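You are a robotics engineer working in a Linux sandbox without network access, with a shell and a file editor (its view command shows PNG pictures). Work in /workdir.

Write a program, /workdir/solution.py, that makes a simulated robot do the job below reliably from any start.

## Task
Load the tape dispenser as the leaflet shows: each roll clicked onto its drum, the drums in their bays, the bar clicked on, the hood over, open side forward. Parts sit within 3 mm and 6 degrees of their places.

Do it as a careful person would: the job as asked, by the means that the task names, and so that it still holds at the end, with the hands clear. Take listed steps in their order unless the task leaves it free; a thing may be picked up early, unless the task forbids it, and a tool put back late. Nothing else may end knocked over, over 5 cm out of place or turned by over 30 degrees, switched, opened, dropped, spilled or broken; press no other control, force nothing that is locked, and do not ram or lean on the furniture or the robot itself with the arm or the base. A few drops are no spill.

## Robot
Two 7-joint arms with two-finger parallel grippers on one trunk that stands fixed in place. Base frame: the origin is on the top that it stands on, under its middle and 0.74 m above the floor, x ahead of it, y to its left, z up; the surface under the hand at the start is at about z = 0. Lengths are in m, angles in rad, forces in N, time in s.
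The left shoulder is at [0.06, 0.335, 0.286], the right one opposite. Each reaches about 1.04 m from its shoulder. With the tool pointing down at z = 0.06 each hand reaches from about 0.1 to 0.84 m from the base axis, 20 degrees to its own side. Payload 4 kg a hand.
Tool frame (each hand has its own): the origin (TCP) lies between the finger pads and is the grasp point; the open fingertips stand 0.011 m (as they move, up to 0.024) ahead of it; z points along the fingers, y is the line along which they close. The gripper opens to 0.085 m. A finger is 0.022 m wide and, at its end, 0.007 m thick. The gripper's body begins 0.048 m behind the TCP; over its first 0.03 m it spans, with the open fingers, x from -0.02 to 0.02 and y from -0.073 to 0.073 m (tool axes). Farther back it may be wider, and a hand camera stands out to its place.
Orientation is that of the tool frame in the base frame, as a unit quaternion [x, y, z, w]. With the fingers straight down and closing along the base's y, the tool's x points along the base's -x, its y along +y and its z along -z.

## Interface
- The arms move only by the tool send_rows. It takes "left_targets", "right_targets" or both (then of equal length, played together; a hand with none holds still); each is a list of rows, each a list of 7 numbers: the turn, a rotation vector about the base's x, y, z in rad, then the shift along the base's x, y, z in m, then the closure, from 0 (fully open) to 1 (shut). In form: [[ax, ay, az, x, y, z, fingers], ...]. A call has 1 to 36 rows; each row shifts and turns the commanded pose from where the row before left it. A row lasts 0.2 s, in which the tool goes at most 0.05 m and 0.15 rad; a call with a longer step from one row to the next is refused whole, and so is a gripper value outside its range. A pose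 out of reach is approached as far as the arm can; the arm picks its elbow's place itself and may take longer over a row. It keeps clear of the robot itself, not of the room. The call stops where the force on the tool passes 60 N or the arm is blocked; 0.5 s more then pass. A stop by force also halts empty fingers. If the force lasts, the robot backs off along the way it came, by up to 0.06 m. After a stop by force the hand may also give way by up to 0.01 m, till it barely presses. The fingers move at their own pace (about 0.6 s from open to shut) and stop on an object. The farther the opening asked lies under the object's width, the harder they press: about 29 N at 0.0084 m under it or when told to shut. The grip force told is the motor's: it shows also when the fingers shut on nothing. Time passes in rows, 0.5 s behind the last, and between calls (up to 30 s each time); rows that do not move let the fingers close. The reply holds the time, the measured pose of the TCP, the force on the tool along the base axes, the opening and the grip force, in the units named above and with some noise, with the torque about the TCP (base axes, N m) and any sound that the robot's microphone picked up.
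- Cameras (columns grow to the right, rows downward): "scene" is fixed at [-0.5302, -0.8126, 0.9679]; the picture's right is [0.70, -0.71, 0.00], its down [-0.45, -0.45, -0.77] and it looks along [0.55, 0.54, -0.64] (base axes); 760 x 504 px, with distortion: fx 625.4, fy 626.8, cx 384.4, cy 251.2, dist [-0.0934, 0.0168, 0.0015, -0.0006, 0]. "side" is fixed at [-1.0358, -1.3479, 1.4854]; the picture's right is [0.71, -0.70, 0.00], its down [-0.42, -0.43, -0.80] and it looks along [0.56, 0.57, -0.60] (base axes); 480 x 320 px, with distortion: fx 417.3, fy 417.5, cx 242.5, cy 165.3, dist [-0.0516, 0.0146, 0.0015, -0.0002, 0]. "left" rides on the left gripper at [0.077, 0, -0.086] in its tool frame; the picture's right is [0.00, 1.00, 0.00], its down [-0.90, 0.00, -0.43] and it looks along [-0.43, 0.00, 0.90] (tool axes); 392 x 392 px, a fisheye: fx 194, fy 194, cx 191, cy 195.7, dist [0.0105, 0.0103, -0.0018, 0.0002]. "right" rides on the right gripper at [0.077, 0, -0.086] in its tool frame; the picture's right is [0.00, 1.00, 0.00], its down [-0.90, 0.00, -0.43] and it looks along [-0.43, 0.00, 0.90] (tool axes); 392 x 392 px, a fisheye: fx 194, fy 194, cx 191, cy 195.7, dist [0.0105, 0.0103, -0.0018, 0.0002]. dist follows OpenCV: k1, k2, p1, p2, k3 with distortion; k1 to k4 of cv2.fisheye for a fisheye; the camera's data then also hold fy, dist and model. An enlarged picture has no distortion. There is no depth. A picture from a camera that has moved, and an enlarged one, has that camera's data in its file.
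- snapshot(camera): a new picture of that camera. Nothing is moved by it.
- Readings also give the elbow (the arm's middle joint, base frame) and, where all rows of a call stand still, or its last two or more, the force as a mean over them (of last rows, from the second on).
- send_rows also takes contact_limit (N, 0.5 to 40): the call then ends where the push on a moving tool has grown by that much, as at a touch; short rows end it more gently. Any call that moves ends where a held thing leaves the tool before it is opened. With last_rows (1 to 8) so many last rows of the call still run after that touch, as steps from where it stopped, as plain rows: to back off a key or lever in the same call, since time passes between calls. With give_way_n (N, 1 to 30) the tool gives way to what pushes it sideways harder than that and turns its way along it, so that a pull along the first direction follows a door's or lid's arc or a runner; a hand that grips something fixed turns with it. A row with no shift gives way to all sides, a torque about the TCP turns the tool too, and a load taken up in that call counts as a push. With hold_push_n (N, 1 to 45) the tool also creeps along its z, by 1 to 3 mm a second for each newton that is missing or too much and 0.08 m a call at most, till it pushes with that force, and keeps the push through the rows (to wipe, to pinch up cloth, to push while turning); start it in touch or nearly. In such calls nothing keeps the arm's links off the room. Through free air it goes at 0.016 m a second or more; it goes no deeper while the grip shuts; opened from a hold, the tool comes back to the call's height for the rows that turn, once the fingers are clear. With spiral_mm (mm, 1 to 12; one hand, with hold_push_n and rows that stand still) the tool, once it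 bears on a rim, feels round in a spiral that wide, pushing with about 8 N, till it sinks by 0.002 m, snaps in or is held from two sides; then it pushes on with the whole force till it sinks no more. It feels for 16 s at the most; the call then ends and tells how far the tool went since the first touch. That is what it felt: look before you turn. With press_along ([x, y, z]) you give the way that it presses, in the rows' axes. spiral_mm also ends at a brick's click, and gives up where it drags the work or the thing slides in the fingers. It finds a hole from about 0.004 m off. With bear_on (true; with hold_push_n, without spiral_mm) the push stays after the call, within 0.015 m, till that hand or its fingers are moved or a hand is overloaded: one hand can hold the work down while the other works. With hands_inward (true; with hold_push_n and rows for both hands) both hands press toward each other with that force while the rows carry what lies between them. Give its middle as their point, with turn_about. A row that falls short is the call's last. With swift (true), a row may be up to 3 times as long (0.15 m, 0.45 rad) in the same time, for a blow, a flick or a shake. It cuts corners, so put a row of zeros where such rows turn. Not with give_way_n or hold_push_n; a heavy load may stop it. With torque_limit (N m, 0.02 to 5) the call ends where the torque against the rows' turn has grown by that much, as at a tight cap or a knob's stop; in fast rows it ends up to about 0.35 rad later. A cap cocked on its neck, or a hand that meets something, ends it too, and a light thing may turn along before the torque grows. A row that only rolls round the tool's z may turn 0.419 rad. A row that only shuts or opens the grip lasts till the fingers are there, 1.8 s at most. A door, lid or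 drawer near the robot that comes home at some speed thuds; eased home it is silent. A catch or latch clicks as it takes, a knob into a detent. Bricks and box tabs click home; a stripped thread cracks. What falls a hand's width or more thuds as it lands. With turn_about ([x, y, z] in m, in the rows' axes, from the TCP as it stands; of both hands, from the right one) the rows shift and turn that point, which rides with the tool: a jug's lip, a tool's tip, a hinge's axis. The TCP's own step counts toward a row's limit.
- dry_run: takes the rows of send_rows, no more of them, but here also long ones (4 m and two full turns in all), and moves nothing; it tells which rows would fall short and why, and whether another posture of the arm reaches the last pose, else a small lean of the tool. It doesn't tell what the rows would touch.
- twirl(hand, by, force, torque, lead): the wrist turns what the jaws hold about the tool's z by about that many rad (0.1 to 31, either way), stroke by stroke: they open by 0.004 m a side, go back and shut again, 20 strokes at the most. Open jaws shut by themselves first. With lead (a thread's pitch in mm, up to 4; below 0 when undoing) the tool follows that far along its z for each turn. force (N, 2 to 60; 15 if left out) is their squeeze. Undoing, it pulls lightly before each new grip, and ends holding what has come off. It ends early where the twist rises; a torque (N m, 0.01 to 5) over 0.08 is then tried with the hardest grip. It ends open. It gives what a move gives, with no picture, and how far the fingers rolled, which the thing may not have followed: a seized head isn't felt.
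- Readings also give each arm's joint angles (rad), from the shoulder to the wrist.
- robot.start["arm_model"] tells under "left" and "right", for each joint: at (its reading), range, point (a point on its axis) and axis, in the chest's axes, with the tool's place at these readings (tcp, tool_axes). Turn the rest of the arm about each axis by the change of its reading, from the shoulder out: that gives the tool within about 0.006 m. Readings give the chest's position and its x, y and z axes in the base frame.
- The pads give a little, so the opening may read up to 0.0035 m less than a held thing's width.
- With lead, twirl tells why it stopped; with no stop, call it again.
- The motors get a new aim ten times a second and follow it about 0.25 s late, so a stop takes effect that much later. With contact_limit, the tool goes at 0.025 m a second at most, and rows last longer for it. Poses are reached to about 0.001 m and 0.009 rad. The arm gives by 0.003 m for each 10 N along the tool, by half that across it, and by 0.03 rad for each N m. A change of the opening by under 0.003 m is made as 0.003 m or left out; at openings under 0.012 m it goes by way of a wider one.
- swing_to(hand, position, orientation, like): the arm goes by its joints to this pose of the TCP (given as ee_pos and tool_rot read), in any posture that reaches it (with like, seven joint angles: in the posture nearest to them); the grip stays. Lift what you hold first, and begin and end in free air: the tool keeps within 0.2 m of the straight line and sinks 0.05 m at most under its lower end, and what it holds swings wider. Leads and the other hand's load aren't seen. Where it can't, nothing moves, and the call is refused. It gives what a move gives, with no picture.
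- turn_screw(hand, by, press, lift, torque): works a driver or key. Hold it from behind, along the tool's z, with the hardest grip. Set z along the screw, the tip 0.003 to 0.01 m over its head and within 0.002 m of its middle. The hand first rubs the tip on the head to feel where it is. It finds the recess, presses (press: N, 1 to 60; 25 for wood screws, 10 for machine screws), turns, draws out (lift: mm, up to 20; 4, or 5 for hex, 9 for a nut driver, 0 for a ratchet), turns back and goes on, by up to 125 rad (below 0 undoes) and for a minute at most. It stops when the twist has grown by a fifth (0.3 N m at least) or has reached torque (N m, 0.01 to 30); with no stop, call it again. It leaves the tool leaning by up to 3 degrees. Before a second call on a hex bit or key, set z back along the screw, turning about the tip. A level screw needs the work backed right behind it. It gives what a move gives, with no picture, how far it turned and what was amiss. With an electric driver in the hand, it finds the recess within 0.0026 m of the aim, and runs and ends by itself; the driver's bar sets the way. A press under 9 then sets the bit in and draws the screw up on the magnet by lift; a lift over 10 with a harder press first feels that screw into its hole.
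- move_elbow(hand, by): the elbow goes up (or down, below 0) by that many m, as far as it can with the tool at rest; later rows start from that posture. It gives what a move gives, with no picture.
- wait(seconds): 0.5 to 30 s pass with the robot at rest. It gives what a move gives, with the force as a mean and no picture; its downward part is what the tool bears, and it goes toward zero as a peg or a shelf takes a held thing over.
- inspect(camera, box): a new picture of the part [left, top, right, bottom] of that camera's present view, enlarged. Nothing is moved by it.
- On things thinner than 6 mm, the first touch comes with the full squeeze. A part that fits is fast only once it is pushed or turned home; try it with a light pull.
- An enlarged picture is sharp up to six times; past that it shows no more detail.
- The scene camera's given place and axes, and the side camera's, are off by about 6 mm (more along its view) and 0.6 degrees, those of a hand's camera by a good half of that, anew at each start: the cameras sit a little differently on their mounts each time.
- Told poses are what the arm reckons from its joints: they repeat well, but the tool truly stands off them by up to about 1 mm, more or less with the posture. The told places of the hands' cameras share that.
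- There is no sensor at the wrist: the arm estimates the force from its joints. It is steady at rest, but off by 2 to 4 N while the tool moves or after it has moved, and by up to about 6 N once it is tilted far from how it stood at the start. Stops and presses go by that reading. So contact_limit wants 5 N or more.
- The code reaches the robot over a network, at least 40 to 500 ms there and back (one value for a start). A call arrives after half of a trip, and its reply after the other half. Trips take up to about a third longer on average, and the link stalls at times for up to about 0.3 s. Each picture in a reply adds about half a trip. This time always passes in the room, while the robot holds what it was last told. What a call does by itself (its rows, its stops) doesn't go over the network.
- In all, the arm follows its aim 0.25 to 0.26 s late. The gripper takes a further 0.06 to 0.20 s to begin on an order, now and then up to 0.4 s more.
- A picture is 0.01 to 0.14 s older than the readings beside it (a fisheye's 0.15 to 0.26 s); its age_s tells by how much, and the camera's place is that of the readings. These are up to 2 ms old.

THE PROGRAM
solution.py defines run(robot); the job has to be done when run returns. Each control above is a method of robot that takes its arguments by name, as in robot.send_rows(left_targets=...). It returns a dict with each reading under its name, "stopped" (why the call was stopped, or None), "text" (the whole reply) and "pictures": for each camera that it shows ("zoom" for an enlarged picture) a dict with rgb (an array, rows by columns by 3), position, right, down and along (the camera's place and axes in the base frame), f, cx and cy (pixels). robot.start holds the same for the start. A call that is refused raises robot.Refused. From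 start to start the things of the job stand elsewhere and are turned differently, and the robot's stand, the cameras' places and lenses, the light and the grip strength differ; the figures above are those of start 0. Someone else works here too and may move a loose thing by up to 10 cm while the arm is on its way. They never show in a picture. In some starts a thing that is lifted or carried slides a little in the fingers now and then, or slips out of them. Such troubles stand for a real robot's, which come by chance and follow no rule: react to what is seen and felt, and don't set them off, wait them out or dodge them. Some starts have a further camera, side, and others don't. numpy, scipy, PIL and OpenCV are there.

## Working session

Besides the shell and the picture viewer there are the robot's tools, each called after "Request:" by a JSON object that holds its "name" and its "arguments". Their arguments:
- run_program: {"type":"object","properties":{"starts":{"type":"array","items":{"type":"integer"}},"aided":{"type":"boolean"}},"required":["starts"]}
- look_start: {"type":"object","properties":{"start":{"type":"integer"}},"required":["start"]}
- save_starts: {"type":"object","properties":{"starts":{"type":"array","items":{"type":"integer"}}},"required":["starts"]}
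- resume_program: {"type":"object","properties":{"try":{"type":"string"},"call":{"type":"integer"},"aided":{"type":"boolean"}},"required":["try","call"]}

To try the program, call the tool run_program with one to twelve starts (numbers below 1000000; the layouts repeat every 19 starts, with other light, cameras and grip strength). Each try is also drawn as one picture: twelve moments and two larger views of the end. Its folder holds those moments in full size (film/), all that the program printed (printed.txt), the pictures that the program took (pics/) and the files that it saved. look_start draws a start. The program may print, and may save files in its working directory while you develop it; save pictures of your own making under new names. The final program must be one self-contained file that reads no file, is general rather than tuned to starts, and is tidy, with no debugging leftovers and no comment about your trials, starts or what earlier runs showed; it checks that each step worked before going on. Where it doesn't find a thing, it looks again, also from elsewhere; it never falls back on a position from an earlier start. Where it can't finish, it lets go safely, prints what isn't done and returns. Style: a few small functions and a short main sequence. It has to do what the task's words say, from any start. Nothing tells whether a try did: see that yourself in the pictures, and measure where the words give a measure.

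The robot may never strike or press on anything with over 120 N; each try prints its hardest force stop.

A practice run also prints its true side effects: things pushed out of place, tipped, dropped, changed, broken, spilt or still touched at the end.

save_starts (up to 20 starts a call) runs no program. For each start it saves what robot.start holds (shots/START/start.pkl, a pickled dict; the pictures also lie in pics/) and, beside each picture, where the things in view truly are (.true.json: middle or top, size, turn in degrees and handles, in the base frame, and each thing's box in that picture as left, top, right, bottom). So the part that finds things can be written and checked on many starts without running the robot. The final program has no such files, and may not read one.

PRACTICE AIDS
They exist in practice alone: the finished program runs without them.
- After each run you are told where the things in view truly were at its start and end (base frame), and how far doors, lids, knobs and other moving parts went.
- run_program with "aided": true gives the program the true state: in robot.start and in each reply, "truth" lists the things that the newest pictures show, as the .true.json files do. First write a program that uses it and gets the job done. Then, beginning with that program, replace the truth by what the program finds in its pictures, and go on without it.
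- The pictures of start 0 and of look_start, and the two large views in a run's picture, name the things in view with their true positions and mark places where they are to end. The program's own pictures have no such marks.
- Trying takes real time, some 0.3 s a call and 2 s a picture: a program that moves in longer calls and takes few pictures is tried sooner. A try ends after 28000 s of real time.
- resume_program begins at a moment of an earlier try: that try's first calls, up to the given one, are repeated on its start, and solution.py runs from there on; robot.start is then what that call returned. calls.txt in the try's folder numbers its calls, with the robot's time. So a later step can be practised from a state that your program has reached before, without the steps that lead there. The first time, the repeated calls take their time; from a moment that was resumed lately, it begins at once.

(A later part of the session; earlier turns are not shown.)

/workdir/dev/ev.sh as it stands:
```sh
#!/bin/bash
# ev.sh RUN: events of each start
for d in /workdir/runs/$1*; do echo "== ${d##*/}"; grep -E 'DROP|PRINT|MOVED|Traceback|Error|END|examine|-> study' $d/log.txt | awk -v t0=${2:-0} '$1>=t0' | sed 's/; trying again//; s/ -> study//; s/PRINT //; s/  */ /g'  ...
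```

```bash
cd /workdir; cat src/h_job.py
```

```text
# ---------------------------------------------------------------- picking and placing

LIFT = 0.13
REGRASP_COST = 5.0
PICK_WAYS = (0.05 * Z, LIFT * Z)
NUDGES = np.array([(0, 0, 0), (1, 0, 0), (-1, 0, 0), (0, 1, 0), (0, -1, 0), (2, 0.7, 0), (-2, -0.7, 0),
                   (-0.7, 2, 0), (0.7, -2, 0)]) * MM


def grasp_costs(hand, thing):
    """For each grasp, the cost of taking the thing from where it lies, and the posture over it."""
    tools = thing.pose @ np.array([grasp.tool for grasp in thing.grasps])
    usable = (tools[:, 2, 2] < -0.3) & (np.abs(tools[:, 2, 1]) < 0.2)
    cost, joints = np.full(len(tools), np.inf), np.zeros((len(tools), 7))
    room = Room(hand, [thing], other_arm=False)
    for opening in {grasp.opening for grasp in thing.grasps}:
        some = usable & [grasp.opening == opening for grasp in thing.grasps]
        if some.any():
            cost[some], joints[some] = room.rate(tools[some], hand_balls(opening), PICK_WAYS)
    return cost + [grasp.cost + 1.3 * thing.slips * grasp.within for grasp in thing.grasps], joints


def off_diagonal(drum, tools):
    """0 where the fingers close midway between a drum's spokes, 1 where they close along a spoke."""
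    closing = tools[..., :3, 1] @ drum.pose[:3, :3]
    return (closing[..., 0] ** 2 - closing[..., 1] ** 2) ** 2


def goal_costs(hand, thing, grasps, goal):
    """Costs and postures, by grasp and by pose of the goal, of bringing the thing there."""
    tools = (goal.base.pose @ np.array(goal.poses))[None] @ np.array([grasp.tool for grasp in grasps])[:, None]
    cost, joints = np.full(tools.shape[:2], np.inf), np.zeros((*tools.shape[:2], 7))
    room, ways = Room(hand, [thing], other_arm=False), (goal.stages[0] / 2 * Z, goal.stages[0] * Z)
    least = -4 * MM if len(grasps) == 1 else -1 * MM
    for opening in {grasp.opening for grasp in grasps}:
        some = (tools[..., 2, 2] < -0.3) & np.array([[grasp.opening == opening] for grasp in grasps])
        if some.any():
            cost[some], joints[some] = room.rate(tools[some], hand_balls(opening - 4 * MM), ways, least)
    return cost + 10 * thing.soft * off_diagonal(goal.base, tools), joints


def direct_costs(bench, thing, goal):
    return {hand: goal_costs(hand, thing, thing.grasps, goal)[0].min(1) for hand in bench.hands}


def detour_cost(hand, direct):
    """The cost of going on to the goal with a new grasp, of the other hand or of the same."""
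    return min(REGRASP_COST + direct[hand.other].min(), 2 * REGRASP_COST + direct[hand].min())


def onward_costs(bench, thing, goal):
    """By hand and grasp, the cost of going on to the goal, if there is one."""
    if goal is None:
        return dict.fromkeys(bench.hands, 0)
    direct = direct_costs(bench, thing, goal)
    return {hand: np.minimum(direct[hand], detour_cost(hand, direct)) for hand in bench.hands}


def best_pick(bench, thing, onward):
    """The cheapest way to take the thing: its cost, the hand, the grasp and the posture over it."""
    choices = []
    for hand in bench.hands:
        cost, joints = grasp_costs(hand, thing)
        cost += onward[hand]
        choices.append((cost.min(), hand, thing.grasps[cost.argmin()], joints[cost.argmin()]))
    return min(choices, key=lambda choice: choice[0])


def cost_if(bench, moved, pose, thing, goal):
    """What it would cost to take a thing to its goal, if it or another lay somewhere else."""
    real, moved.pose = moved.pose, pose
    cost = best_pick(bench, thing, onward_costs(bench, thing, goal))[0]
    moved.pose = real
    return cost


def close_in(bench, hand, thing, grasp, way, distances):
    """Comes to a grasp from one side, looking at the thing at each distance, and shuts the fingers."""
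    for distance in distances:
        expected = thing.pose
        hand.reach(frame(distance * way) @ thing.pose @ grasp.tool, speed=0.015)
        seen = locate(bench, hand, thing, KNOWN * (2, 2, 2, 2, 2, 3), LOOSE, TUMBLED)
        if not seen or apart(expected, thing.pose)[0] > 3 * MM + 0.1 * distance:
            thing.sure = False
            raise Trouble(f"the {thing.name} isn't where it was")
    hand.reach(frame(0.016 * way) @ thing.pose @ grasp.tool)
    hand.reach(thing.pose @ grasp.tool, speed=0.004, contact_limit=7)
    hand.take_hold(thing, grasp)


def pick(bench, thing, goal):
    """Takes a thing up; or, if it is hemmed in, the part that is in the way."""
    cost, hand, grasp, joints = best_pick(bench, thing, onward_costs(bench, thing, goal))
    if cost == np.inf:
        for other in bench.parts():
            if goal and other not in (thing, goal.base) and cost_if(bench, other, None, thing, goal) < np.inf:
                return pick(bench, other, None)
        thing.sure = False
        raise Trouble(f"no way to carry the {thing.name} to its place")
    hand.set_opening(grasp.opening)
    travel(hand, joints)
    close_in(bench, hand, thing, grasp, Z, (LIFT, 0.04))
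    bench.sounds = ""
    hand.reach(raised(hand.pose, 0.02), speed=0.005)
    hand.reach(raised(hand.pose, LIFT - 0.02), speed=0.015)
    if thing.kind == "hood" and thing.pose[2, 2] < 0.9:
        locate_swung(bench, hand)


def meeting_poses(giver):
    """Tool poses in which a hand holds its load out to the other."""
    toward = np.sign(giver.other.chain.points[0, 1])
    poses = []
    for x, y, z in itertools.product((0.27, 0.38, 0.5), (-0.16, 0, 0.16), (0.24, 0.36)):
        for bearing, slope in itertools.product((40, 80), (0, 45, 80)):
            pointing = carry(spin(toward * bearing * DEG) @ spin(slope * DEG, Y), X)
            poses += [axes_frame(unit(np.cross(Z, pointing)), pointing, (x, y, z)) @ roll for roll in QUARTERS]
    return np.array(poses)


def receiving_costs(taker, thing, pose, giver_balls):
    """For each grasp, the cost of taking the thing from the other hand, and the posture before it."""
    room = Room(taker, [thing], other_arm=False, extra=giver_balls)
    tools = pose @ np.array([grasp.tool for grasp in thing.grasps])
    cost, joints = np.full(len(tools), np.inf), np.zeros((len(tools), 7))
    for opening in {grasp.opening for grasp in thing.grasps}:
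        some = np.array([grasp.opening == opening and grasp.in_air for grasp in thing.grasps])
        if some.any():
            cost[some], joints[some] = room.rate(tools[some], hand_balls(opening), (-0.045 * Z, -0.09 * Z),
                                                 least=8 * MM, in_tool=True, upright=0.1)
    return cost + [grasp.cost for grasp in thing.grasps], joints


def meeting_posture(giver, onward):
    """The posture in which a hand's load is best taken over by the other hand."""
    tools, plans = meeting_poses(giver), []
    room = Room(giver, other_arm=False)
    cost, joints = room.rate(tools, giver.carried(), (-0.07 * Z,), least=0.03, in_tool=True, upright=0.1)
    for k in np.argsort(cost + RANDOM.uniform(0, 0.7, len(cost))):
        if cost[k] == np.inf or len(plans) > 24 and min(plan[0] for plan in plans) < np.inf:
            break
        posture = giver.chain.solve(tools[k:k + 1], joints[k])[0]
        body = giver.chain.balls(posture, hand_balls(giver.opening))[0]
        taking = receiving_costs(giver.other, giver.load, tools[k] @ giver.grip, body)[0]
        plans.append((cost[k] + (taking + onward).min(), posture[0]))
    total, posture = min(plans, key=lambda plan: plan[0], default=(np.inf, None))
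    if total == np.inf:
        raise Trouble(f"no way to pass the {giver.load.name} from hand to hand")
    return posture


def hand_over(bench, giver, goal):
    thing, taker = giver.load, giver.other
    onward = onward_costs(bench, thing, goal)[taker]
    posture = meeting_posture(giver, onward)
    travel(giver, posture)
    locate_load(bench, giver)
    cost, joints = receiving_costs(taker, thing, thing.pose, giver.body())
    k = np.argmin(cost + onward)
    grasp, meeting = thing.grasps[k], giver.pose
    try:
        if cost[k] + onward[k] == np.inf:
            raise Trouble(f"the {thing.name} is held out badly")
        taker.set_opening(grasp.opening)
        if not follow(taker, joints[k]):
            travel(taker, joints[k])
            if not follow(giver, posture):
                raise Trouble("the hands can't meet")
        close_in(bench, taker, thing, grasp, -(thing.pose @ grasp.tool)[:3, 2], (0.09, 0.035))
    except Trouble:
        giver.shunned.append(meeting)
        if np.linalg.norm(taker.pose[:3, 3] - thing.centre) < 0.1:
            taker.move(taker.pose @ frame(-0.07 * Z), speed=0.012)
        raise
    giver.let_go(giver.width + 0.02)
    giver.reach(giver.pose @ frame(-0.07 * Z), speed=0.012)


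def held_grasp(hand):
    return hand.grasp._replace(tool=inverse(hand.grip))


def sink(hand, target, slack):
    """Goes down till something is touched; tells whether the tool came within slack of the target."""
    for limit in (6, 8):
        hand.move(raised(target, -1 * MM), speed=0.0025, contact_limit=limit)
        hand.check_load()
        if hand.pose[2, 3] - target[2, 3] < slack:
            return True
    return False


def take_aim(bench, hand, goal, place, first):
    """Looks at the load and at its base, and lines them up; gives the tool's pose for the place."""
    if not locate_load(bench, hand) and first:
        raise Trouble(f"the {hand.load.name} can't be made out in the hand")
    if not locate_base(bench, hand, goal.base) and first:
        goal.base.sure = False
        raise Trouble(f"the {goal.base.name} isn't where it was")
    target = goal.base.pose @ place @ inverse(hand.grip)
    for _ in range(3):
        off = carry(target @ hand.grip, hand.load.probes) - carry(hand.load.pose, hand.load.probes)
        if np.abs(off[:, :2]).max() > 0.45 * MM:
            hand.move(raised(target, -off[:, 2].mean()), speed=0.005)
    return target


def lower(bench, hand, goal, place):
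    """Lowers the load stage by stage. Where it catches on an edge, it is tried a little to the side."""
    stages, nudges = list(goal.stages[1:]), list(NUDGES)
    hand.reach(raised(goal.base.pose @ place @ inverse(hand.grip), goal.stages[0]))
    while stages:
        target = take_aim(bench, hand, goal, frame(nudges[0]) @ place, stages[0] == goal.stages[1])
        height = hand.pose[2, 3]
        if sink(hand, raised(target, stages[0]), goal.slack):
            stages.pop(0)
            continue
        hand.move(raised(hand.pose, min(height - hand.pose[2, 3], 0.014)), speed=0.005)
        nudges.pop(0)
        if not nudges:
            hand.shunned.append(hand.pose)
            raise Trouble(f"the {hand.load.name} catches on something")


def back_off(hand, grasp):
    hand.let_go(grasp.opening - 4 * MM)
    hand.reach(raised(hand.pose, 0.03), speed=0.006)
    hand.reach(raised(hand.pose, 0.065))


def put(bench, hand, goal):
    """Sets the load in its place, lets go, and looks where it has come to lie."""
    thing, grasp = hand.load, held_grasp(hand)
    cost, joints = goal_costs(hand, thing, [grasp], goal)
    k = np.argmin(cost[0])
    travel(hand, joints[0, k])
    lower(bench, hand, goal, goal.poses[k])
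    if grasp.within:
        sink(hand, raised(hand.pose, 10 * MM - 2 * thing.middle[2]), 4 * MM)
    thing.sure = False
    back_off(hand, grasp)
    thing.pose = goal.base.pose @ goal.poses[k]
    falls = (9 * MM - 2 * thing.middle[2], -2 * MM) if thing.soft else (0,)
    thing.sure = locate(bench, hand, thing, KNOWN * (1, 1, 2, 4, 4, 4), LOOSE, TUMBLED, TUMBLED, heights=falls)


def free_places(bench, thing, rest):
    """Some poses on the table, in the leaflet's frame, and how much room the thing has in each."""
    spots = lattice(np.arange(-0.5, 0.51, 0.04), np.arange(-0.5, -0.17, 0.04), 0)
    places = np.array([frame(spot) @ turn @ rest for spot in spots for turn in yaws(45)])
    taken = [carry(t.pose, t.shape.skin) for t in bench.things.values() if t.pose is not None and t is not thing]
    taken += [hand.chain.column[:, :3] for hand in bench.hands] + [MAST[:1, :3]]
    outlines = carry(bench.things["leaflet"].pose @ places, thing.probes[::3])
    room = cKDTree(np.vstack(taken)[:, :2]).query(outlines[..., :2], distance_upper_bound=0.1)[0].min(1).clip(0, 0.1)
    best = np.argsort(-room * RANDOM.uniform(0.3, 1, len(room)))[:300]
    return places[best], room[best]


def set_down(bench, hand, goal=None):
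    """Lays the load on a free part of the table, from where it can be taken on to the goal.

    Tells whether there is such a place.
    """
    thing, grasp, leaflet = hand.load, held_grasp(hand), bench.things["leaflet"]
    rest = thing.rests[0][0] @ max(thing.twins, key=lambda twin: (thing.pose @ twin)[2, 2])
    if goal is None and (rest @ grasp.tool)[2, 2] > -0.3:
        rest = thing.shape.on_table(spin(np.pi, X) @ hand.grip)
    places, room = free_places(bench, thing, rest)
    cost, joints = (values[0] for values in goal_costs(hand, thing, [grasp], Goal(leaflet, places, (LIFT,), 0)))
    cost += 8 * np.exp(-room / 0.03) + 3 * apart(leaflet.pose @ places, thing.pose)[0]
    tried = [k for k in np.argsort(cost + RANDOM.uniform(0, 2, len(cost)))[:16] if cost[k] < np.inf]
    if not tried:
        return False
    k = min(tried, key=lambda k: cost[k] + 2 * (cost_if(bench, thing, leaflet.pose @ places[k], thing, goal)))
    travel(hand, joints[k])
    locate_load(bench, hand)
    target = leaflet.pose @ places[k] @ inverse(hand.grip)
    hand.reach(raised(target, 0.06))
    sink(hand, raised(target, -4 * MM), 7 * MM)
    back_off(hand, grasp)
    thing.sure = locate(bench, hand, thing, LYING, TUMBLED)
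    return True


def rise(bench):
    """Takes both hands up out of the things."""
    for hand in bench.hands:
        lowest = carry(hand.pose, hand.carried()[:, :3])[:, 2].min()
        if lowest < bench.floor:
            hand.move(raised(hand.pose, bench.floor + 0.01 - lowest), speed=0.012)


def offsets(thing, goal):
    """How far the thing is from the nearest pose of the goal: sideways, upward, and in angle."""
    places = goal.base.pose @ np.array(goal.poses)
    shift, angle = thing.centre - carry(places, thing.middle), apart(places, thing.pose)[1]
    k = np.argmin(np.linalg.norm(shift, axis=1) + 0.03 * angle)
    if len(goal.poses) > 8:
        angle[k] = np.arccos(np.clip(places[k, :3, 2] @ thing.pose[:3, 2], -1, 1))
    return np.linalg.norm(shift[k, :2]), shift[k, 2], angle[k]


def is_at(thing, goal, side=3 * MM, height=2.8 * MM, angle=5 * DEG):
    return thing.sure and bool(np.all(np.abs(offsets(thing, goal)) < (side, height, angle)))


def pass_on(bench, hand, goal, stuck):
    """Puts the load in its place, or takes it anew where that is the better way."""
    thing = hand.load
    cost = goal_costs(hand, thing, [held_grasp(hand)], goal)[0].min()
    needs_turning = thing.kind == "drum" or thing.kind == "bar" and hand.grip[2, 2] > -0.3
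    if cost < detour_cost(hand, direct_costs(bench, thing, goal)) + 1 and not stuck:
        put(bench, hand, goal)
    elif needs_turning or not set_down(bench, hand, goal):
        hand_over(bench, hand, goal)


def bring(bench, thing, goal, done):
    """Works on a thing till it is in its place, whatever it takes: finding, picking, passing, putting."""
    setbacks = 0
    for _ in range(24):
        holder = next((hand for hand in bench.hands if hand.load), None)
        try:
            if holder and holder.load is not thing:
                set_down(bench, holder)
            elif not goal.base.sure:
                find(bench, goal.base)
                if goal.base.pose[2, 2] < 0.97:
                    raise Missing(f"the {goal.base.name} has fallen over")
            elif holder:
                pass_on(bench, holder, goal, setbacks % 4 == 3)
            elif lost := [part for part in (thing, *bench.parts()) if not part.sure]:
                find(bench, lost[0])
            elif not done():
                pick(bench, thing, goal)
            else:
                return
            setbacks += setbacks % 4 == 3
        except Missing:
            raise
        except Trouble as trouble:
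            print(f"{trouble}; trying again")
            setbacks += 1
            rise(bench)
    raise Trouble(f"the {thing.name} wouldn't go into its place")


def touch(bench, thing, base, place, presses):
    """Sets the fingertips on a thing; gives the hand, and how far over its place the thing was felt."""
    tools, choices = base.pose @ place @ np.array([grasp.tool for grasp in presses]), []
    for hand in bench.hands:
        room = Room(hand, [thing, base], other_arm=False)
        cost, joints = room.rate(tools, hand_balls(presses[0].opening), PICK_WAYS)
        cost += [grasp.cost for grasp in presses] + 0.3 * thing.soft * off_diagonal(base, tools)
        choices.append((cost.min(), hand, presses[cost.argmin()], joints[cost.argmin()]))
    cost, hand, grasp, joints = min(choices, key=lambda choice: choice[0])
    if cost == np.inf:
        raise Trouble(f"no way to press on the {thing.name}")
    hand.set_opening(grasp.opening)
    travel(hand, joints)
    hand.reach(raised(hand.pose, -0.05))
    if not locate_base(bench, hand, base):
        base.sure = thing.sure = False
        raise Trouble(f"the {base.name} isn't where it was")
    target = base.pose @ place @ grasp.tool
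    hand.reach(raised(target, 0.045))
    sink(hand, raised(target, -6 * MM), 10 * MM)
    return hand, hand.pose[2, 3] - target[2, 3]


def press(bench, thing, base, place, presses):
    """Presses a thing home on its base; tells whether it clicked."""
    hand, _ = touch(bench, thing, base, place, presses)
    for force in (24, 34, 42):
        if "snap" not in bench.sounds:
            hand.send([np.zeros(6)] * 5, hold_push_n=force, press_along=[0, 0, -1])
    hand.reach(raised(hand.pose, 0.09))
    return "snap" in bench.sounds


def insist(bench, step, *arguments):
    """Does a step, and does it again if it goes wrong."""
    for tries_left in range(3, -1, -1):
        try:
            return step(bench, *arguments)
        except Trouble as trouble:
            if not tries_left:
                raise
            print(f"{trouble}; beginning the step anew")
            clear_hands(bench)


def clear_hands(bench):
    rise(bench)
    for hand in bench.hands:
        for _ in range(3):
            try:
                if hand.load:
                    set_down(bench, hand)
            except Trouble as trouble:
                print(trouble)
            rise(bench)


# ---------------------------------------------------------------- the job

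IN_HOLE = (5 * MM, 6 * MM, 6 * DEG)


def hole_goal(board, x):
    places = [frame((x * MM, 0, HOLE_FLOOR * MM)) @ turn for turn in yaws(15)]
    return Goal(board, places, (0.11, 0.018, 0), 3 * MM)


def stand_in_board(bench, drum, roll, presses):
    """Sees to it that the drum stands in a hole of the board where the roll can be pressed on."""
    board, choices = bench.things["board"], []
    for thing in (board, drum, roll):
        if not thing.sure:
            find(bench, thing)
    for x in HOLES_X:
        goal = hole_goal(board, x)
        hole, there = board.pose @ goal.poses[0], is_at(drum, goal, *IN_HOLE)
        if there or all(np.linalg.norm((t.centre - hole[:3, 3])[:2]) > 0.075 for t in bench.parts() if t is not drum):
            tools = hole @ np.array([grasp.tool for grasp in presses])
            cost = min(Room(hand, [drum, roll], False).rate(tools, hand_balls(presses[0].opening), PICK_WAYS)[0].min()
                       for hand in bench.hands)
            choices.append((min(cost, 50) - 4 * there, x))
    if not choices:
        raise Trouble("no hole of the board is free")
    goal = hole_goal(board, min(choices)[1])
    bring(bench, drum, goal, lambda: is_at(drum, goal, *IN_HOLE))


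def load_drum(bench, colour):
    """Clicks the roll onto its drum, which from then on count as one thing."""
    width = ROLL_WIDTH[colour]
    drum, roll, loaded = map(bench.things.get, (f"{colour} drum", f"{width} mm roll", f"loaded {colour} drum"))
    stand_in_board(bench, drum, roll, rim_presses(width))
    places = [frame((ROLL_SEAT + width - 8) * MM * Z) @ turn @ twin for turn in yaws(15) for twin in roll.twins]
    goal = Goal(drum, places, (0.1, 0.016, 0), 4 * MM)
    bring(bench, roll, goal, lambda: is_at(roll, goal, 5.5 * MM, width * MM, 13 * DEG))
    if not press(bench, roll, drum, np.eye(4), rim_presses(width)):
        drum.sure = roll.sure = bench.things["board"].sure = False
        raise Trouble(f"the {roll.name} didn't click")
    loaded.pose, loaded.sure, loaded.identified = drum.pose, True, True
    for part in (drum, roll):
        part.pose, part.sure = None, False


def fill_bay(bench, colour):
    half = (ROLL_SEAT + ROLL_WIDTH[colour] / 2) * MM
    seat = frame((BAY_X[colour] * MM - half, AXLE_Y * MM, AXLE_Z * MM), np.pi / 2 * Y)
    goal = Goal(bench.things["dispenser"], [seat @ turn for turn in yaws(10)], (0.11, 0.026, 0), 2.5 * MM)
    loaded = bench.things[f"loaded {colour} drum"]
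    if not loaded.identified:
        load_drum(bench, colour)
    bring(bench, loaded, goal, lambda: is_at(loaded, goal))


def fit_bar(bench):
    """Clicks the bar on. Its faces look alike, but it clicks only the right way up."""
    bar, seat = bench.things["bar"], frame((0, POST_Y * MM, (POST_Z + 6) * MM))
    goal = Goal(bench.things["dispenser"], [seat @ turn for turn in QUARTERS[::2]], (0.085, 0.02, 0), 6 * MM)
    bring(bench, bar, goal, lambda: is_at(bar, goal, height=6 * MM))
    if not press(bench, bar, goal.base, raised(seat, 6 * MM), bar_presses()):
        bar.pose = bar.pose @ bar.twins[1]
        raise Trouble("the bar didn't click, and is to be turned over")
    goal.base.shape.join(bar.shape, seat)
    bar.pose, bar.sure = None, False


def feels_seated(bench, hood):
    """Feels for the top of the knob, as pictures of the clear hood can't tell whether it stands on a lug."""
    hand, height = touch(bench, hood, hood, np.eye(4), knob_presses())
    hood.pose = raised(hood.pose, height)
    hand.reach(raised(hand.pose, 0.09))
    return carry(hood.pose, KNOB_TOP * MM * Z)[2] < (PLATE_Z + KNOB_TOP + 2) * MM


def fit_hood(bench):
    hood, seat = bench.things["hood"], frame((0, AXLE_Y * MM, PLATE_Z * MM))
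    goal = Goal(bench.things["dispenser"], [seat], (0.12, 0.078, 0.014, -0.005), 7.5 * MM)
    bring(bench, hood, goal, lambda: is_at(hood, goal, 5 * MM, 9 * MM, 6 * DEG) and feels_seated(bench, hood))


def run(robot):
    bench = Bench(robot)
    steps = {"finding the dispenser": (get_bearings,), "finding the parts": (survey,),
             **{f"the {colour} drum with its roll": (fill_bay, colour) for colour in ROLL_WIDTH},
             "the bar": (fit_bar,), "the hood": (fit_hood,)}
    for name in list(steps):
        try:
            insist(bench, *steps[name])
        except Trouble as trouble:
            print(f"Giving up: {trouble}. Not done: {', '.join(steps)}.")
            break
        del steps[name]
    clear_hands(bench)
```

```bash
cd /workdir; cat runs/063_start132/printed.txt | tail -20; dev/ev.sh 063_start132 800 2>/dev/null | head -120; ls runs/063_start132 | head -30
```

```text
633 the 36 mm roll slipped out; trying again
863 the hood slipped out; trying again
1131 the hood can't be found; beginning the step anew
1250 the hood can't be found; beginning the step anew
troubles 7
== 063_start132

 863.3 the hood slipped out
 909.6 examine hood [0.11 0.06 0.06] F
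 937.4 examine hood [ 0.09 -0.03 0.06] F
 960.2 examine hood [ 0.06 -0.02 0.06] F
 1036.9 examine hood [1.15 0.18 0.05] F
 1067.4 examine hood [ 0.1 -0.08 0.05] F
 1106.0 examine hood [1.16 0.05 0.05] F
 1130.8 the hood can't be found; beginning the step anew
 1187.3 examine hood [ 0.45 -0.1 0.05] F
 1215.5 examine hood [0.68 0.35 0.05] F
 1231.5 examine hood [ 0.42 -0.19 0.05] F
 1250.3 the hood can't be found; beginning the step anew
 1307.6 examine hood [-0.15 0.06 0.07] F
 1376.5 the hood can't be found; beginning the step anew
 1427.0 examine hood [ 0.1 -0.08 0.05] T
 1465.7 no way to carry the hood to its place F
 1507.7 examine hood [ 0.1 -0.08 0.06] F
 1581.4 examine hood [0.11 0.06 0.06] F
 1661.3 examine hood [1.16 0.18 0.05] F
 1692.7 examine hood [ 0.1 -0.08 0.05] F
 1753.7 examine hood [1.16 0.08 0.05] F
 1776.7 Giving up: the hood can't be found. Not done: the hood.
 1776.7 END cpu 345.519981687 rss 372
calls.txt
f001.jpg
f002.jpg
f003.jpg
f004.jpg
f005.jpg
f006.jpg
f007.jpg
f008.jpg
f009.jpg
f010.jpg
f011.jpg
f012.jpg
f013.jpg
f014.jpg
f015.jpg
f016.jpg
f017.jpg
f018.jpg
f019.jpg
f020.jpg
f021.jpg
f022.jpg
f023.jpg
f024.jpg
f025.jpg
f026.jpg
f027.jpg
f028.jpg
f029.jpg
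```

View /workdir/runs/063_start132/film.png

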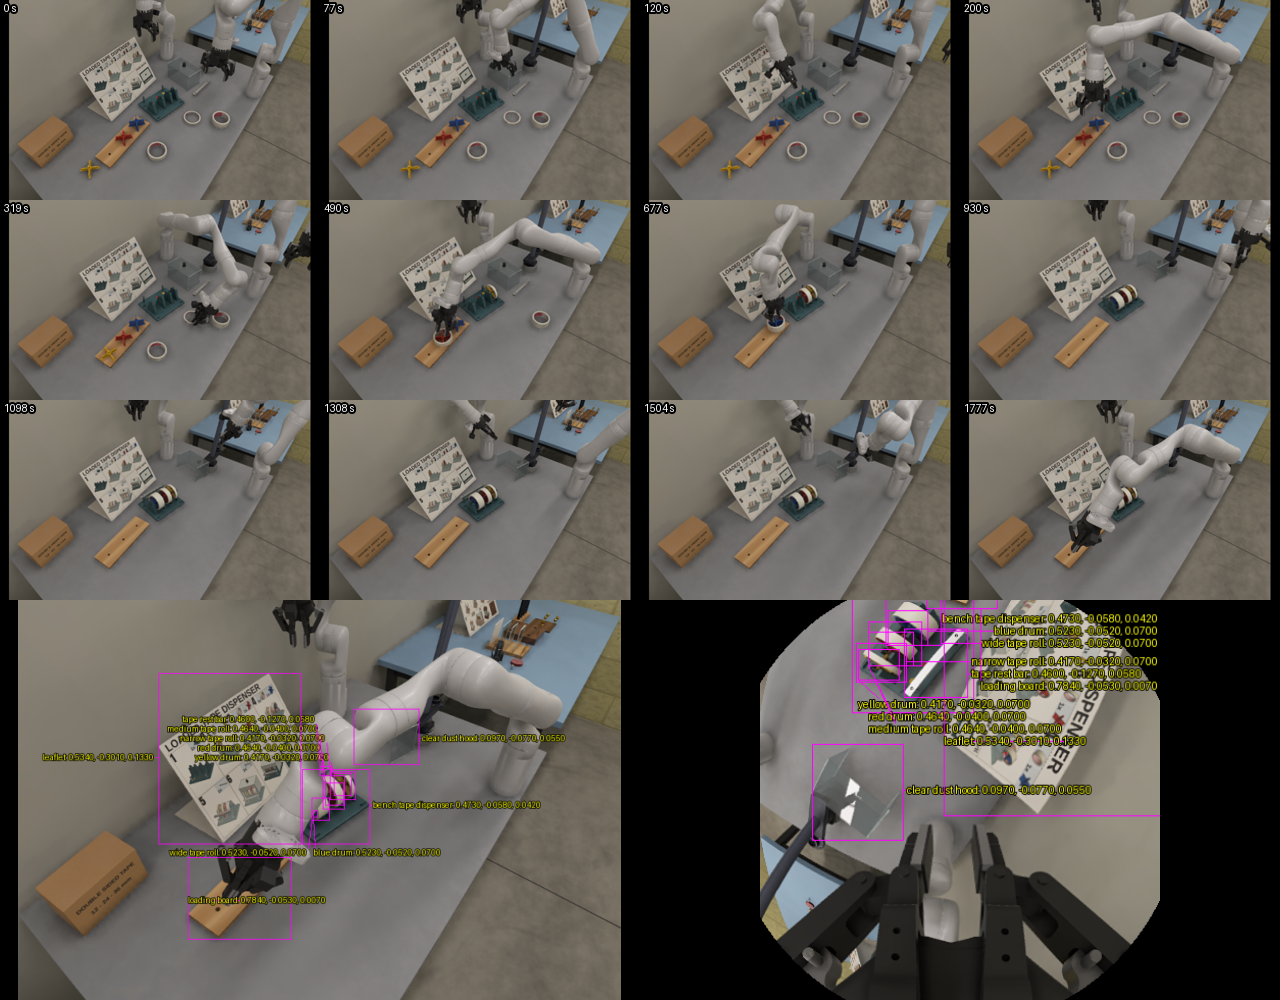

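```bash
cd /workdir; cat src/g_look.py
```

```text
# ---------------------------------------------------------------- looking

# How far a pose may be off: shifts, then turns.
LYING = np.array([5 * MM, 5 * MM, 2.5 * MM, 0.6 * DEG, 0.6 * DEG, 4 * DEG])
LOOSE = np.array([5 * MM, 5 * MM, 5 * MM, 6 * DEG, 6 * DEG, 7 * DEG])
KNOWN = np.array([1.5 * MM, 1.5 * MM, 1.2 * MM, 0.6 * DEG, 0.6 * DEG, 0.8 * DEG])
IN_HAND = np.array([2.5 * MM, 0.8 * MM, 3 * MM, 2 * DEG, 5 * DEG, 2 * DEG])
HANGING = np.array([0.4 * MM, 0.2 * MM, 3 * MM, 0.1 * DEG, 0.3 * DEG, 2 * DEG])
TUMBLED = LOOSE * (1, 1, 1, 2.2, 2.2, 1.5)
# Shares of a model's edges that are found in a picture.
GOOD_FIT, FAIR_FIT, SURE_FIT = 0.4, 0.5, 0.72


class Bench:
    """The robot, and what is known of the things on the table."""

    def __init__(self, robot):
        self.robot, self.state = robot, dict(robot.start)
        self.hands = [Hand(self, side) for side in SIDES]
        self.mounts = {camera: np.eye(4) for camera in robot.start["pictures"]}
        self.things = make_things()
        self.floor, self.sounds = 0.3, ""
        self.wide_views = [self.view(picture, camera) for camera, picture in robot.start["pictures"].items()]

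    def call(self, name, **arguments):
        try:
            reply = getattr(self.robot, name)(**arguments)
        except self.robot.Refused as refusal:
            raise Refusal(str(refusal)) from refusal
        squeezes = {hand: hand.squeeze for hand in self.hands if hand.load}
        self.state.update(reply)
        self.sounds += str(reply.get("heard") or "")
        for hand, squeeze in squeezes.items():
            hand.track_load(squeeze)
        return reply

    def view(self, picture, camera):
        body = np.vstack([MAST] + [balls for hand in self.hands for balls in (hand.chain.column, hand.body())])
        return View(picture, camera, self.mounts, body)

    def snapshot(self, camera):
        return self.view(self.call("snapshot", camera=camera)["pictures"][camera], camera)

    def foreseen(self, hand):
        """The view that a hand's camera would give now, without a new picture."""
        place = zip(("right", "down", "along", "position"), (hand.pose @ hand.eye)[:3].T)
        return self.view({**self.robot.start["pictures"][hand.side], **dict(place)}, hand.side)

    def zoom(self, hand, thing, rim=0.014):
        """A picture that is filled by the thing and a rim around it."""
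        whole = self.foreseen(hand)
        pixels = whole.project(carry(thing.pose, thing.probes))
        pixels = pixels[pixels[:, 0] > -1e3]
        if len(pixels) > 3:
            half = max(np.ptp(pixels, axis=0).max() / 2 + rim * whole.scale(thing.centre), 30)
            middle = ((pixels.min(0) + pixels.max(0)) / 2).clip(half, whole.size - half)
            if half < 125:
                corners = np.r_[middle - half, middle + half].astype(int).tolist()
                return self.view(self.call("inspect", camera=hand.side, box=corners)["pictures"]["zoom"], hand.side)
        return self.snapshot(hand.side)

    def wall(self):
        """A plane behind the leaflet, which stands with its back to the wall."""
        pose = self.things["leaflet"].pose
        if pose is None:
            return np.array([0, 0, 1, 1.0])
        normal = -pose[:3, 1]
        offsets = [0.1 - normal @ pose[:3, 3]] + [0.11 - normal @ hand.chain.points[1] for hand in self.hands]
        return np.r_[normal, max(offsets)]

    def parts(self):
        """The loose parts whose places are known or supposed."""
        return [thing for thing in self.things.values() if thing.grasps and thing.pose is not None]

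    def on_table(self, point):
        """Whether a point is over this table, which lies about the leaflet, and not over a neighbour's."""
        x, y, _ = carry(inverse(self.things["leaflet"].pose), point)
        return abs(x) < 0.66 and -0.7 < y < 0.15

    def unhidden(self, thing, points, eye, through=()):
        """Which points have no other thing in front of them."""
        free = np.ones(len(points), bool)
        for other in self.things.values():
            if other is not thing and other.pose is not None and other not in through:
                back = inverse(other.pose)
                free &= ~hidden(other.shape.solids, carry(back, points), carry(back, eye))
        return free


def match_pose(bench, thing, views, guess, spread, pivot=None, shape=None):
    """The pose near a guess at which a thing fits the views, and the share of its edges that do.

    The pose varies in the axes of the pivot. A seventh value lets a soft ring flatten in the grip.
    """
    shape = shape or thing.shape
    pivot = frame(carry(guess, thing.middle)) if pivot is None else pivot
    local = inverse(pivot) @ guess
    middle = carry(local, thing.middle)

    def pose_at(values):
        return pivot @ frame(values[:3], values[3:6]) @ local

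    def place(values, points):
        points = carry(local, points)
        if len(values) > 6:
            points = middle + (points - middle) * (1, 1 - values[6], 1)
        return carry(pivot @ frame(values[:3], values[3:6]), points)

    def edges_in(values, view):
        eye = view.pose[:3, 3]
        edges = shape.visible(carry(inverse(pose_at(values)), eye))
        edges = edges[view.shows(place(values, edges[:, 0]))]
        return edges[bench.unhidden(thing, place(values, edges[:, 0]), eye)]

    values, share = fit(views, edges_in, place, spread)
    sunk = -MM - carry(pose_at(values), thing.shape.skin)[:, 2].min()
    return raised(pose_at(values), max(sunk, 0) if thing.grasps else 0), share


def best_of(bench, thing, views, guesses, spread, pivot=None):
    """The best of the matches near several guesses."""
    return max((match_pose(bench, thing, views, guess, spread, pivot) for guess in guesses), key=lambda f: f[1])


def best_match(bench, thing, view, spreads, pivot=None, shape=None, heights=(0,)):
    """Corrects a thing's pose, searching ever wider till the fit is sure; tells whether it is there."""
    pose, share = None, GOOD_FIT * thing.clarity
    for (k, spread), height in itertools.product(enumerate(spreads), heights):
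        if share < SURE_FIT:
            found, fitting = match_pose(bench, thing, [view], raised(thing.pose, height), spread, pivot, shape)
            if fitting - 0.04 * k > share:
                pose, share = found, fitting - 0.04 * k
    if pose is not None:
        thing.pose = pose
    return pose is not None


def locate(bench, hand, thing, *spreads, heights=(0,)):
    return best_match(bench, thing, bench.zoom(hand, thing), spreads, heights=heights)


def locate_base(bench, hand, base):
    """Tells whether a base is still in its place, unless the hand hides it from its own camera."""
    return share_in_view(bench, base, base.pose, bench.foreseen(hand)) < 0.15 or locate(bench, hand, base, KNOWN, LYING)


def finger_pivot(hand):
    """The tool's axes at the place about which a load turns in the fingers."""
    return hand.pose @ frame(Z * (tip_reach(hand.opening) - 5 * MM))


def locate_load(bench, hand):
    """Measures how the load sits in the fingers."""
    thing, view = hand.load, bench.zoom(hand, hand.load)
    hand.check_load()
    spreads = [IN_HAND] if hand.grasp.within else [IN_HAND, IN_HAND * (3, 1, 3, 1, 3, 1)]
    if thing.soft:
        spreads = [np.r_[spread * (1, 2, 1, 1, 1, 1), 0.03] for spread in spreads]
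    elif thing.kind == "hood":
        spreads = [HANGING, HANGING * (1, 1, 3, 1, 1, 1), *spreads]
    shape = thing.pinched if abs(hand.grip[1, 2]) > 0.9 else None
    found = best_match(bench, thing, view, spreads, finger_pivot(hand), shape)
    hand.grip = inverse(hand.pose) @ thing.pose
    hand.check_load(unseen=not found)
    hand.felt = thing.pose
    return found


def locate_swung(bench, hand):
    """Measures how far a toppled hood has swung upright about its knob in being lifted."""
    hood, view = hand.load, bench.zoom(hand, hand.load, 0.05)
    pivot, axis = finger_pivot(hand), unit(np.cross(hood.pose[:3, 2], Z)) @ hand.pose[:3, :3]
    guesses = [pivot @ spin(angle * DEG, axis) @ inverse(pivot) @ hood.pose for angle in range(0, 91, 10)]
    hood.pose = best_of(bench, hood, [view], guesses, IN_HAND, pivot)[0]
    hand.grip = inverse(hand.pose) @ hood.pose


def outlooks(point, distances, eye):
    """Tool poses from which the hand's camera looks at a point."""
    directions = [Z] + [carry(turn @ spin(slope * DEG, Y), Z) for slope in (22, 42) for turn in yaws(40)]
    return np.array([axes_frame(unit(np.cross(d, X)), -d, point + distance * d) @ roll @ frame(-eye[:3, 3])
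                     for d in directions for distance in distances for roll in yaws(72)])


def go_look(bench, point, distance, earlier, thing=None, hands=None):
    """Brings a camera to a clear view of a point that differs from the earlier ones."""
    mount = bench.hands[0].eye
    tools = outlooks(point, (distance, 1.45 * distance), mount)
    eyes = carry(tools, mount[:3, 3])
    cost = 2 * np.linalg.norm(eyes - point, axis=1) / distance
    cost += [4 * np.mean(~bench.unhidden(thing, point + 0.03 * np.array([X, Y, -X, -Y]), eye)) for eye in eyes]
    for view in earlier:
        cost += 2.5 * np.exp(-np.sum((eyes - view.pose[:3, 3]) ** 2, 1) / (0.5 * distance) ** 2)
        cost += 1.5 * np.exp(-apart(tools @ mount, view.pose)[1] ** 2)
    choices = []
    for hand in hands or bench.hands:
        room = Room(hand, other_arm=False)
        effort, joints = room.rate(tools, hand.carried(), least=0.03)
        effort[carry(tools, hand.carried()[:, :3])[..., 2].min(1) < bench.floor + 0.015] = np.inf
        total = cost + 0.5 * effort + 3 * bool(hand.load) + 0.25 * np.abs(joints - hand.joints).max(1)
        choices += [(total[k], hand, joints[k]) for k in np.argsort(total)[:3] if total[k] < np.inf]
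    for _, hand, joints in sorted(choices, key=lambda choice: choice[0]):
        load = hand.load
        try:
            travel(hand, joints)
            return hand
        except Trouble:
            if hand.load is not load:
                raise
    return None


def share_in_view(bench, thing, pose, view):
    points = carry(pose, thing.probes)
    return np.mean(view.shows(points, 12) & bench.unhidden(thing, points, view.pose[:3, 3]))


def in_sight(bench, hand, thing):
    view = bench.foreseen(hand)
    ray = view.pose[:3, 3] - thing.centre
    return share_in_view(bench, thing, thing.pose, view) > 0.8 and np.linalg.norm(ray) < 0.6 and unit(ray)[2] > 0.6


def open_side_votes(bench, hood, pose, view):
    """Evidence for a pose of the hood, against that pose turned about.

    The sheet over the open side ends high up, the back wall at the foot.
    Lines that fall on one another, or on the lid's edges, tell nothing.
    """
    heights = [(-1, 75), (1, 0), (1, 75), (-1, 0), (1, 110), (-1, 110)]
    lines = carry(pose, np.array([lattice(range(-84, 85, 4), [53.5 * side], z) for side, z in heights]) * MM)
    pixels, votes = view.project(lines), 0
    for k, sign in enumerate((1, 1, -1, -1)):
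        gaps = cdist(pixels[k], np.delete(pixels, k, 0).reshape(-1, 2)).min(1) / view.scale(pose[:3, 3])
        points = lines[k][(gaps > 6 * MM) & view.shows(lines[k]) & bench.unhidden(hood, lines[k], view.pose[:3, 3])]
        if len(points) > 12:
            edges = np.stack([points, 0 * points + pose[:3, 0]], 1)
            offset, trust = Outline(view, edges, lambda _, places: places, np.zeros(1)).match(3 * MM)
            votes += sign * np.mean((trust > 0.3) & (np.abs(offset - np.median(offset)) < 0.8 * MM))
    return votes


def match_lying(bench, bar, views, pose):
    """The best fit of the bar flat or on edge, on the table or on a plate, under a supposed pose."""
    heading = np.arctan2(pose[1, 0], pose[0, 0]) * Z
    guesses = [frame((*pose[:2, 3], z * MM), heading) @ rest for rest, _ in bar.rests for z in (0, PLATE_Z)]
    return best_of(bench, bar, views, guesses, LYING)


def judge_hood(bench, hood, views, pose, share):
    """Settles which side is the open one. Any long edges can pass for a toppled hood, so there the knob counts more."""
    toppled = pose[2, 2] < 0.9
    if toppled:
        share = (share + match_pose(bench, hood, views, pose, 0.3 * KNOWN, shape=Shape(KNOB, {}, step=4))[1]) / 2
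    votes = sum(open_side_votes(bench, hood, pose, view) for view in views)
    if toppled or apart(pose, hood.last_pose)[0] < 0.04:
        votes += 2 * pose[:3, 0] @ hood.last_pose[:3, 0]
    return pose @ QUARTERS[0 if votes > 0 else 2], share, 0.1 * abs(votes) / len(views)


def judge(bench, thing, views, spread):
    """The pose and share of a fit, and by how much it beats the thing turned about or its look-alikes."""
    pose, share = match_pose(bench, thing, views, thing.pose, spread)
    if thing.kind == "bar":
        # Its shadow can pass for one of its faces, so a pose in which it can rest counts for more.
        lying = match_lying(bench, thing, views, pose)
        pose, share = lying if lying[1] > share - 0.12 else (pose, share)
    if thing.kind == "hood":
        return judge_hood(bench, thing, views, pose, share)
    if thing.sided:
        turned, rival = match_pose(bench, thing, views, pose @ QUARTERS[2], spread)
        return pose if share > rival else turned, max(share, rival), abs(share - rival) / 2
    rivals = [match_pose(bench, thing, views, thing.pose, spread, shape=other.shape)[1]
              for other in bench.things.values() if other.soft and thing.soft and other is not thing
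              and not (other.identified and thing.identified)]
    return pose, share, share - max(rivals, default=0)


def study(bench, thing, spread, views=None):
    """Checks a supposed pose of a thing in close views; tells whether it is there."""
    views = views or [bench.zoom(hand, thing) for hand in bench.hands if in_sight(bench, hand, thing)]
    for _ in range(5):
        if len(views) > (thing.sided or thing.clarity < 1):
            pose, share, lead = judge(bench, thing, views, spread)
            shown = max(share_in_view(bench, thing, pose, view) for view in views)
            if shown < 0.4 or thing.sided and pose[2, 2] < -0.2:
                share = 0
            if share > (FAIR_FIT if len(views) > 1 else SURE_FIT) and lead > 0.1 / len(views):
                thing.pose, thing.sure, thing.identified = pose, True, True
                return True
            if len(views) > 1 and (share < GOOD_FIT * min(1, 0.3 * len(views)) or lead < -0.03):
                break
        if hand := go_look(bench, thing.centre, 0.27, views, thing):
            views.append(bench.zoom(hand, thing))
    return False


def examine(bench, thing):
    """Looks from three sides for a thing that lies near its supposed place, whichever way up."""
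    views = []
    for _ in range(3):
        if hand := go_look(bench, thing.centre, 0.27, views, thing):
            views.append(bench.zoom(hand, thing, 0.04))
    count = 3000
    rests = np.array([rest for rest, _ in thing.rests])[RANDOM.integers(len(thing.rests), size=count)]
    poses = frame(0 * Z, RANDOM.uniform(0, 7, (count, 1)) * Z) @ rests
    shifts = (thing.centre - carry(poses, thing.middle) + RANDOM.normal(size=(count, 3)) * 0.012) * (1, 1, 0)
    if thing.grasps:
        poses[::2, :3, :3] = Rotation.random(count // 2, RANDOM).as_matrix()
        shifts[::2] = thing.centre - carry(poses[::2], thing.middle) + RANDOM.normal(size=(count // 2, 3)) * 0.014
    poses[:, :3, 3] += shifts
    if len(views) > 1:
        thing.pose = best_of(bench, thing, views, [thing.pose, *rummage(thing.shape, views, poses)], LOOSE)[0]
    return study(bench, thing, LOOSE, views)


def likeliest(bench, thing, views, found):
    """Scored poses, corrected by wide views and weighed by how well they fit them, the best first."""
    fits = [(score, *match_pose(bench, thing, views, pose, LYING)) for score, pose in found]
    return sorted(((score * share ** 2, pose) for score, pose, share in fits), key=lambda entry: -entry[0])


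def identify(bench, thing, top, heights=()):
    """Tries the likeliest places of a thing in a top view: upright, or fallen onto one of some heights."""
    taken = [other.centre for other in bench.things.values() if other.sure and other.kind == thing.kind]
    rests = [(raised(rest, height), turn) for height in heights for rest, turn in thing.rests]
    found = [(score, pose) for score, pose in top.candidates(thing.shape, rests or thing.rests[:1], 12)
             if bench.on_table(carry(pose, thing.middle))
             and all(np.linalg.norm(carry(pose, thing.middle) - centre) > 0.025 for centre in taken)]
    if heights and thing.sided:
        found = likeliest(bench, thing, [view for view in top.views if view.camera in SIDES], found)
    for score, thing.pose in found[:3]:
        if score > 0.3 * found[0][0] and (examine(bench, thing) if heights else study(bench, thing, LYING)):
            return True
    thing.pose = None
    return False


def known_points(bench):
    """Points on the known things, but for those on which others may lie."""
    known = [t for t in bench.things.values() if t.pose is not None and t.name not in ("dispenser", "board", "hood")]
    return np.vstack([carry(thing.pose, thing.shape.skin) for thing in known] + [-Z])


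def sweep(bench, points, distance):
    """Wide pictures of some points, each from a new side."""
    views = []
    for point in points:
        if hand := go_look(bench, point, distance, views):
            views.append(bench.snapshot(hand.side))
    return views


def table_points(bench, offsets):
    return [carry(bench.things["leaflet"].pose, (x, -0.28, 0)) for x in offsets]


def find_nearby(bench, thing, pose):
    thing.pose = pose
    if thing.centre[2] < 0.11 and study(bench, thing, LOOSE):
        return True
    spot, thing.pose = thing.centre * (1, 1, 0), None
    spots, heights = [spot] * 4, (0, 0.016, 0.04, 0.07) if thing.grasps else (0,)
    if thing.kind == "hood":
        spots, heights = [spot] * 2 + [spot + side * 0.14 * pose[:3, 1] * (1, 1, 0) for side in (1, 1, -1, -1)], (0,)
    top = TopView(sweep(bench, spots, 0.36), spot[:2] + [[-0.3], [0.3]], known_points(bench))
    return identify(bench, thing, top, heights)


def find_anywhere(bench, thing):
    views = sweep(bench, table_points(bench, np.arange(-0.6, 0.7, 0.2)), 0.4)
    views += [bench.snapshot(camera) for camera in bench.mounts if camera not in SIDES]
    return identify(bench, thing, TopView(views, TABLE_AREA, known_points(bench)), (0, 0.016))


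def find(bench, thing):
    """Looks for a thing that isn't where it was: at that place, near it, then all over the table.

    If it hasn't moved after all, it is hard to make out, and poorer fits will do from then on.
    """
    last = thing.last_pose = thing.last_pose if thing.pose is None else thing.pose
    leads = [] if thing.pose is None else [thing.pose]
    if thing.missed_at is not None and np.linalg.norm((thing.missed_at - last)[:2, 3]) > 0.1:
        leads.append(thing.missed_at)
    thing.sure, thing.missed_at = False, None
    if not (any(find_nearby(bench, thing, pose) for pose in leads) or find_anywhere(bench, thing)):
        raise Missing(f"the {thing.name} can't be found")
    thing.pose = max((thing.pose @ twin for twin in thing.twins), key=lambda pose: pose[:3, 2] @ last[:3, 2])
    if apart(last, thing.pose)[0] < 4 * MM:
        thing.clarity = max(0.6, thing.clarity - 0.2)


def calibrate(bench, hand):
    """Finds how the camera sits on the hand, from views of the dispenser; takes wide pictures too."""
    dispenser, views, sightings = bench.things["dispenser"], [], []
    points = dispenser.probes[::5]
    for distance in (0.3, 0.25, 0.36, 0.25, 0.3, 0.25, 0.36, 0.3):
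        if len(sightings) < 5 and go_look(bench, dispenser.centre, distance, views, dispenser, [hand]):
            views.append(bench.zoom(hand, dispenser))
            if len(views) < 3:
                bench.wide_views.append(bench.snapshot(hand.side))
            guesses = [dispenser.pose @ turn for turn in QUARTERS[:1 if dispenser.sure else 3:2]]
            pose, share = best_of(bench, dispenser, views[-1:], guesses, LYING * (1, 1, 2, 1, 1, 1))
            if share > GOOD_FIT and share_in_view(bench, dispenser, pose, views[-1]) > 0.4:
                dispenser.pose, dispenser.sure = pose, True
                sightings.append((views[-1].told, carry(inverse(views[-1].pose) @ pose, points)))
    if len(sightings) < 3:
        raise Trouble(f"the {hand.side} camera got no good views of the dispenser")

    def misses(values):
        mount, pose = frame(values[:3], values[3:6]), dispenser.pose @ frame(values[6:9], values[9:])
        errors = [(carry(told @ mount, seen) - carry(pose, points)).ravel() for told, seen in sightings]
        off_table = pose[2] * (0.2, 0.2, 0, 2)
        return np.r_[np.concatenate(errors) / len(points) ** 0.5, off_table, 0.1 * values[:3], 0.05 * values[3:6]] / MM

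    values = least_squares(misses, np.zeros(12), loss="soft_l1", f_scale=0.1).x
    bench.mounts[hand.side] = frame(values[:3], values[3:6])
    dispenser.pose = dispenser.pose @ frame(values[6:9], values[9:])


def look_round(bench):
    """Takes wide pictures from high up, with the wrists turned three ways."""
    for hand in bench.hands:
        hand.move(raised(hand.pose, max(0.35 - hand.pose[2, 3], 0.01)))
    for hand in bench.hands:
        out = (hand.pose[:3, 3] - hand.chain.points[0])[:2]
        joints = hand.chain.facing(np.arctan2(out[1], out[0]).clip(-1.2, 1.2), 0.12, 1.3)[0]
        for roll in np.array([2.1, 0, -2.1]) * (1 if hand.joints[6] > 0 else -1):
            joints[6] = roll
            travel(hand, joints)
            bench.wide_views.append(bench.snapshot(hand.side))


def get_bearings(bench):
    """Finds the dispenser and the leaflet that stands by it, and calibrates both hand cameras."""
    look_round(bench)
    top = TopView(bench.wide_views, TABLE_AREA, -Z[None])
    views = [view for view in bench.wide_views if view.camera in SIDES]
    dispenser = bench.things["dispenser"]
    for thing in (dispenser, bench.things["leaflet"]):
        found = [(score, pose) for score, pose in top.candidates(thing.shape, thing.rests)
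                 if thing is dispenser or apart(pose, dispenser.pose)[0] < 0.65]
        if not found:
            raise Missing(f"the {thing.name} can't be found")
        thing.pose, thing.sure = likeliest(bench, thing, views, found)[0][1], False
    bench.floor = 0.155
    for hand in bench.hands:
        calibrate(bench, hand)


def survey(bench):
    """Finds the things on the table that aren't known yet."""
    things, carton = bench.things, bench.things["carton"]
    bench.wide_views += sweep(bench, table_points(bench, (-0.55, -0.4, 0.5)), 0.4)
    top = TopView(bench.wide_views, TABLE_AREA, known_points(bench))
    for score, pose in top.candidates(carton.shape, carton.rests)[:1]:
        carton.pose = pose if score > 0.15 else None
    loose = [t for t in things.values() if t.pose is None and t is not carton and not t.pinched]
    for thing in [t for t in loose if not identify(bench, t, top)]:
        find(bench, thing)
    bench.floor = 0.145
```

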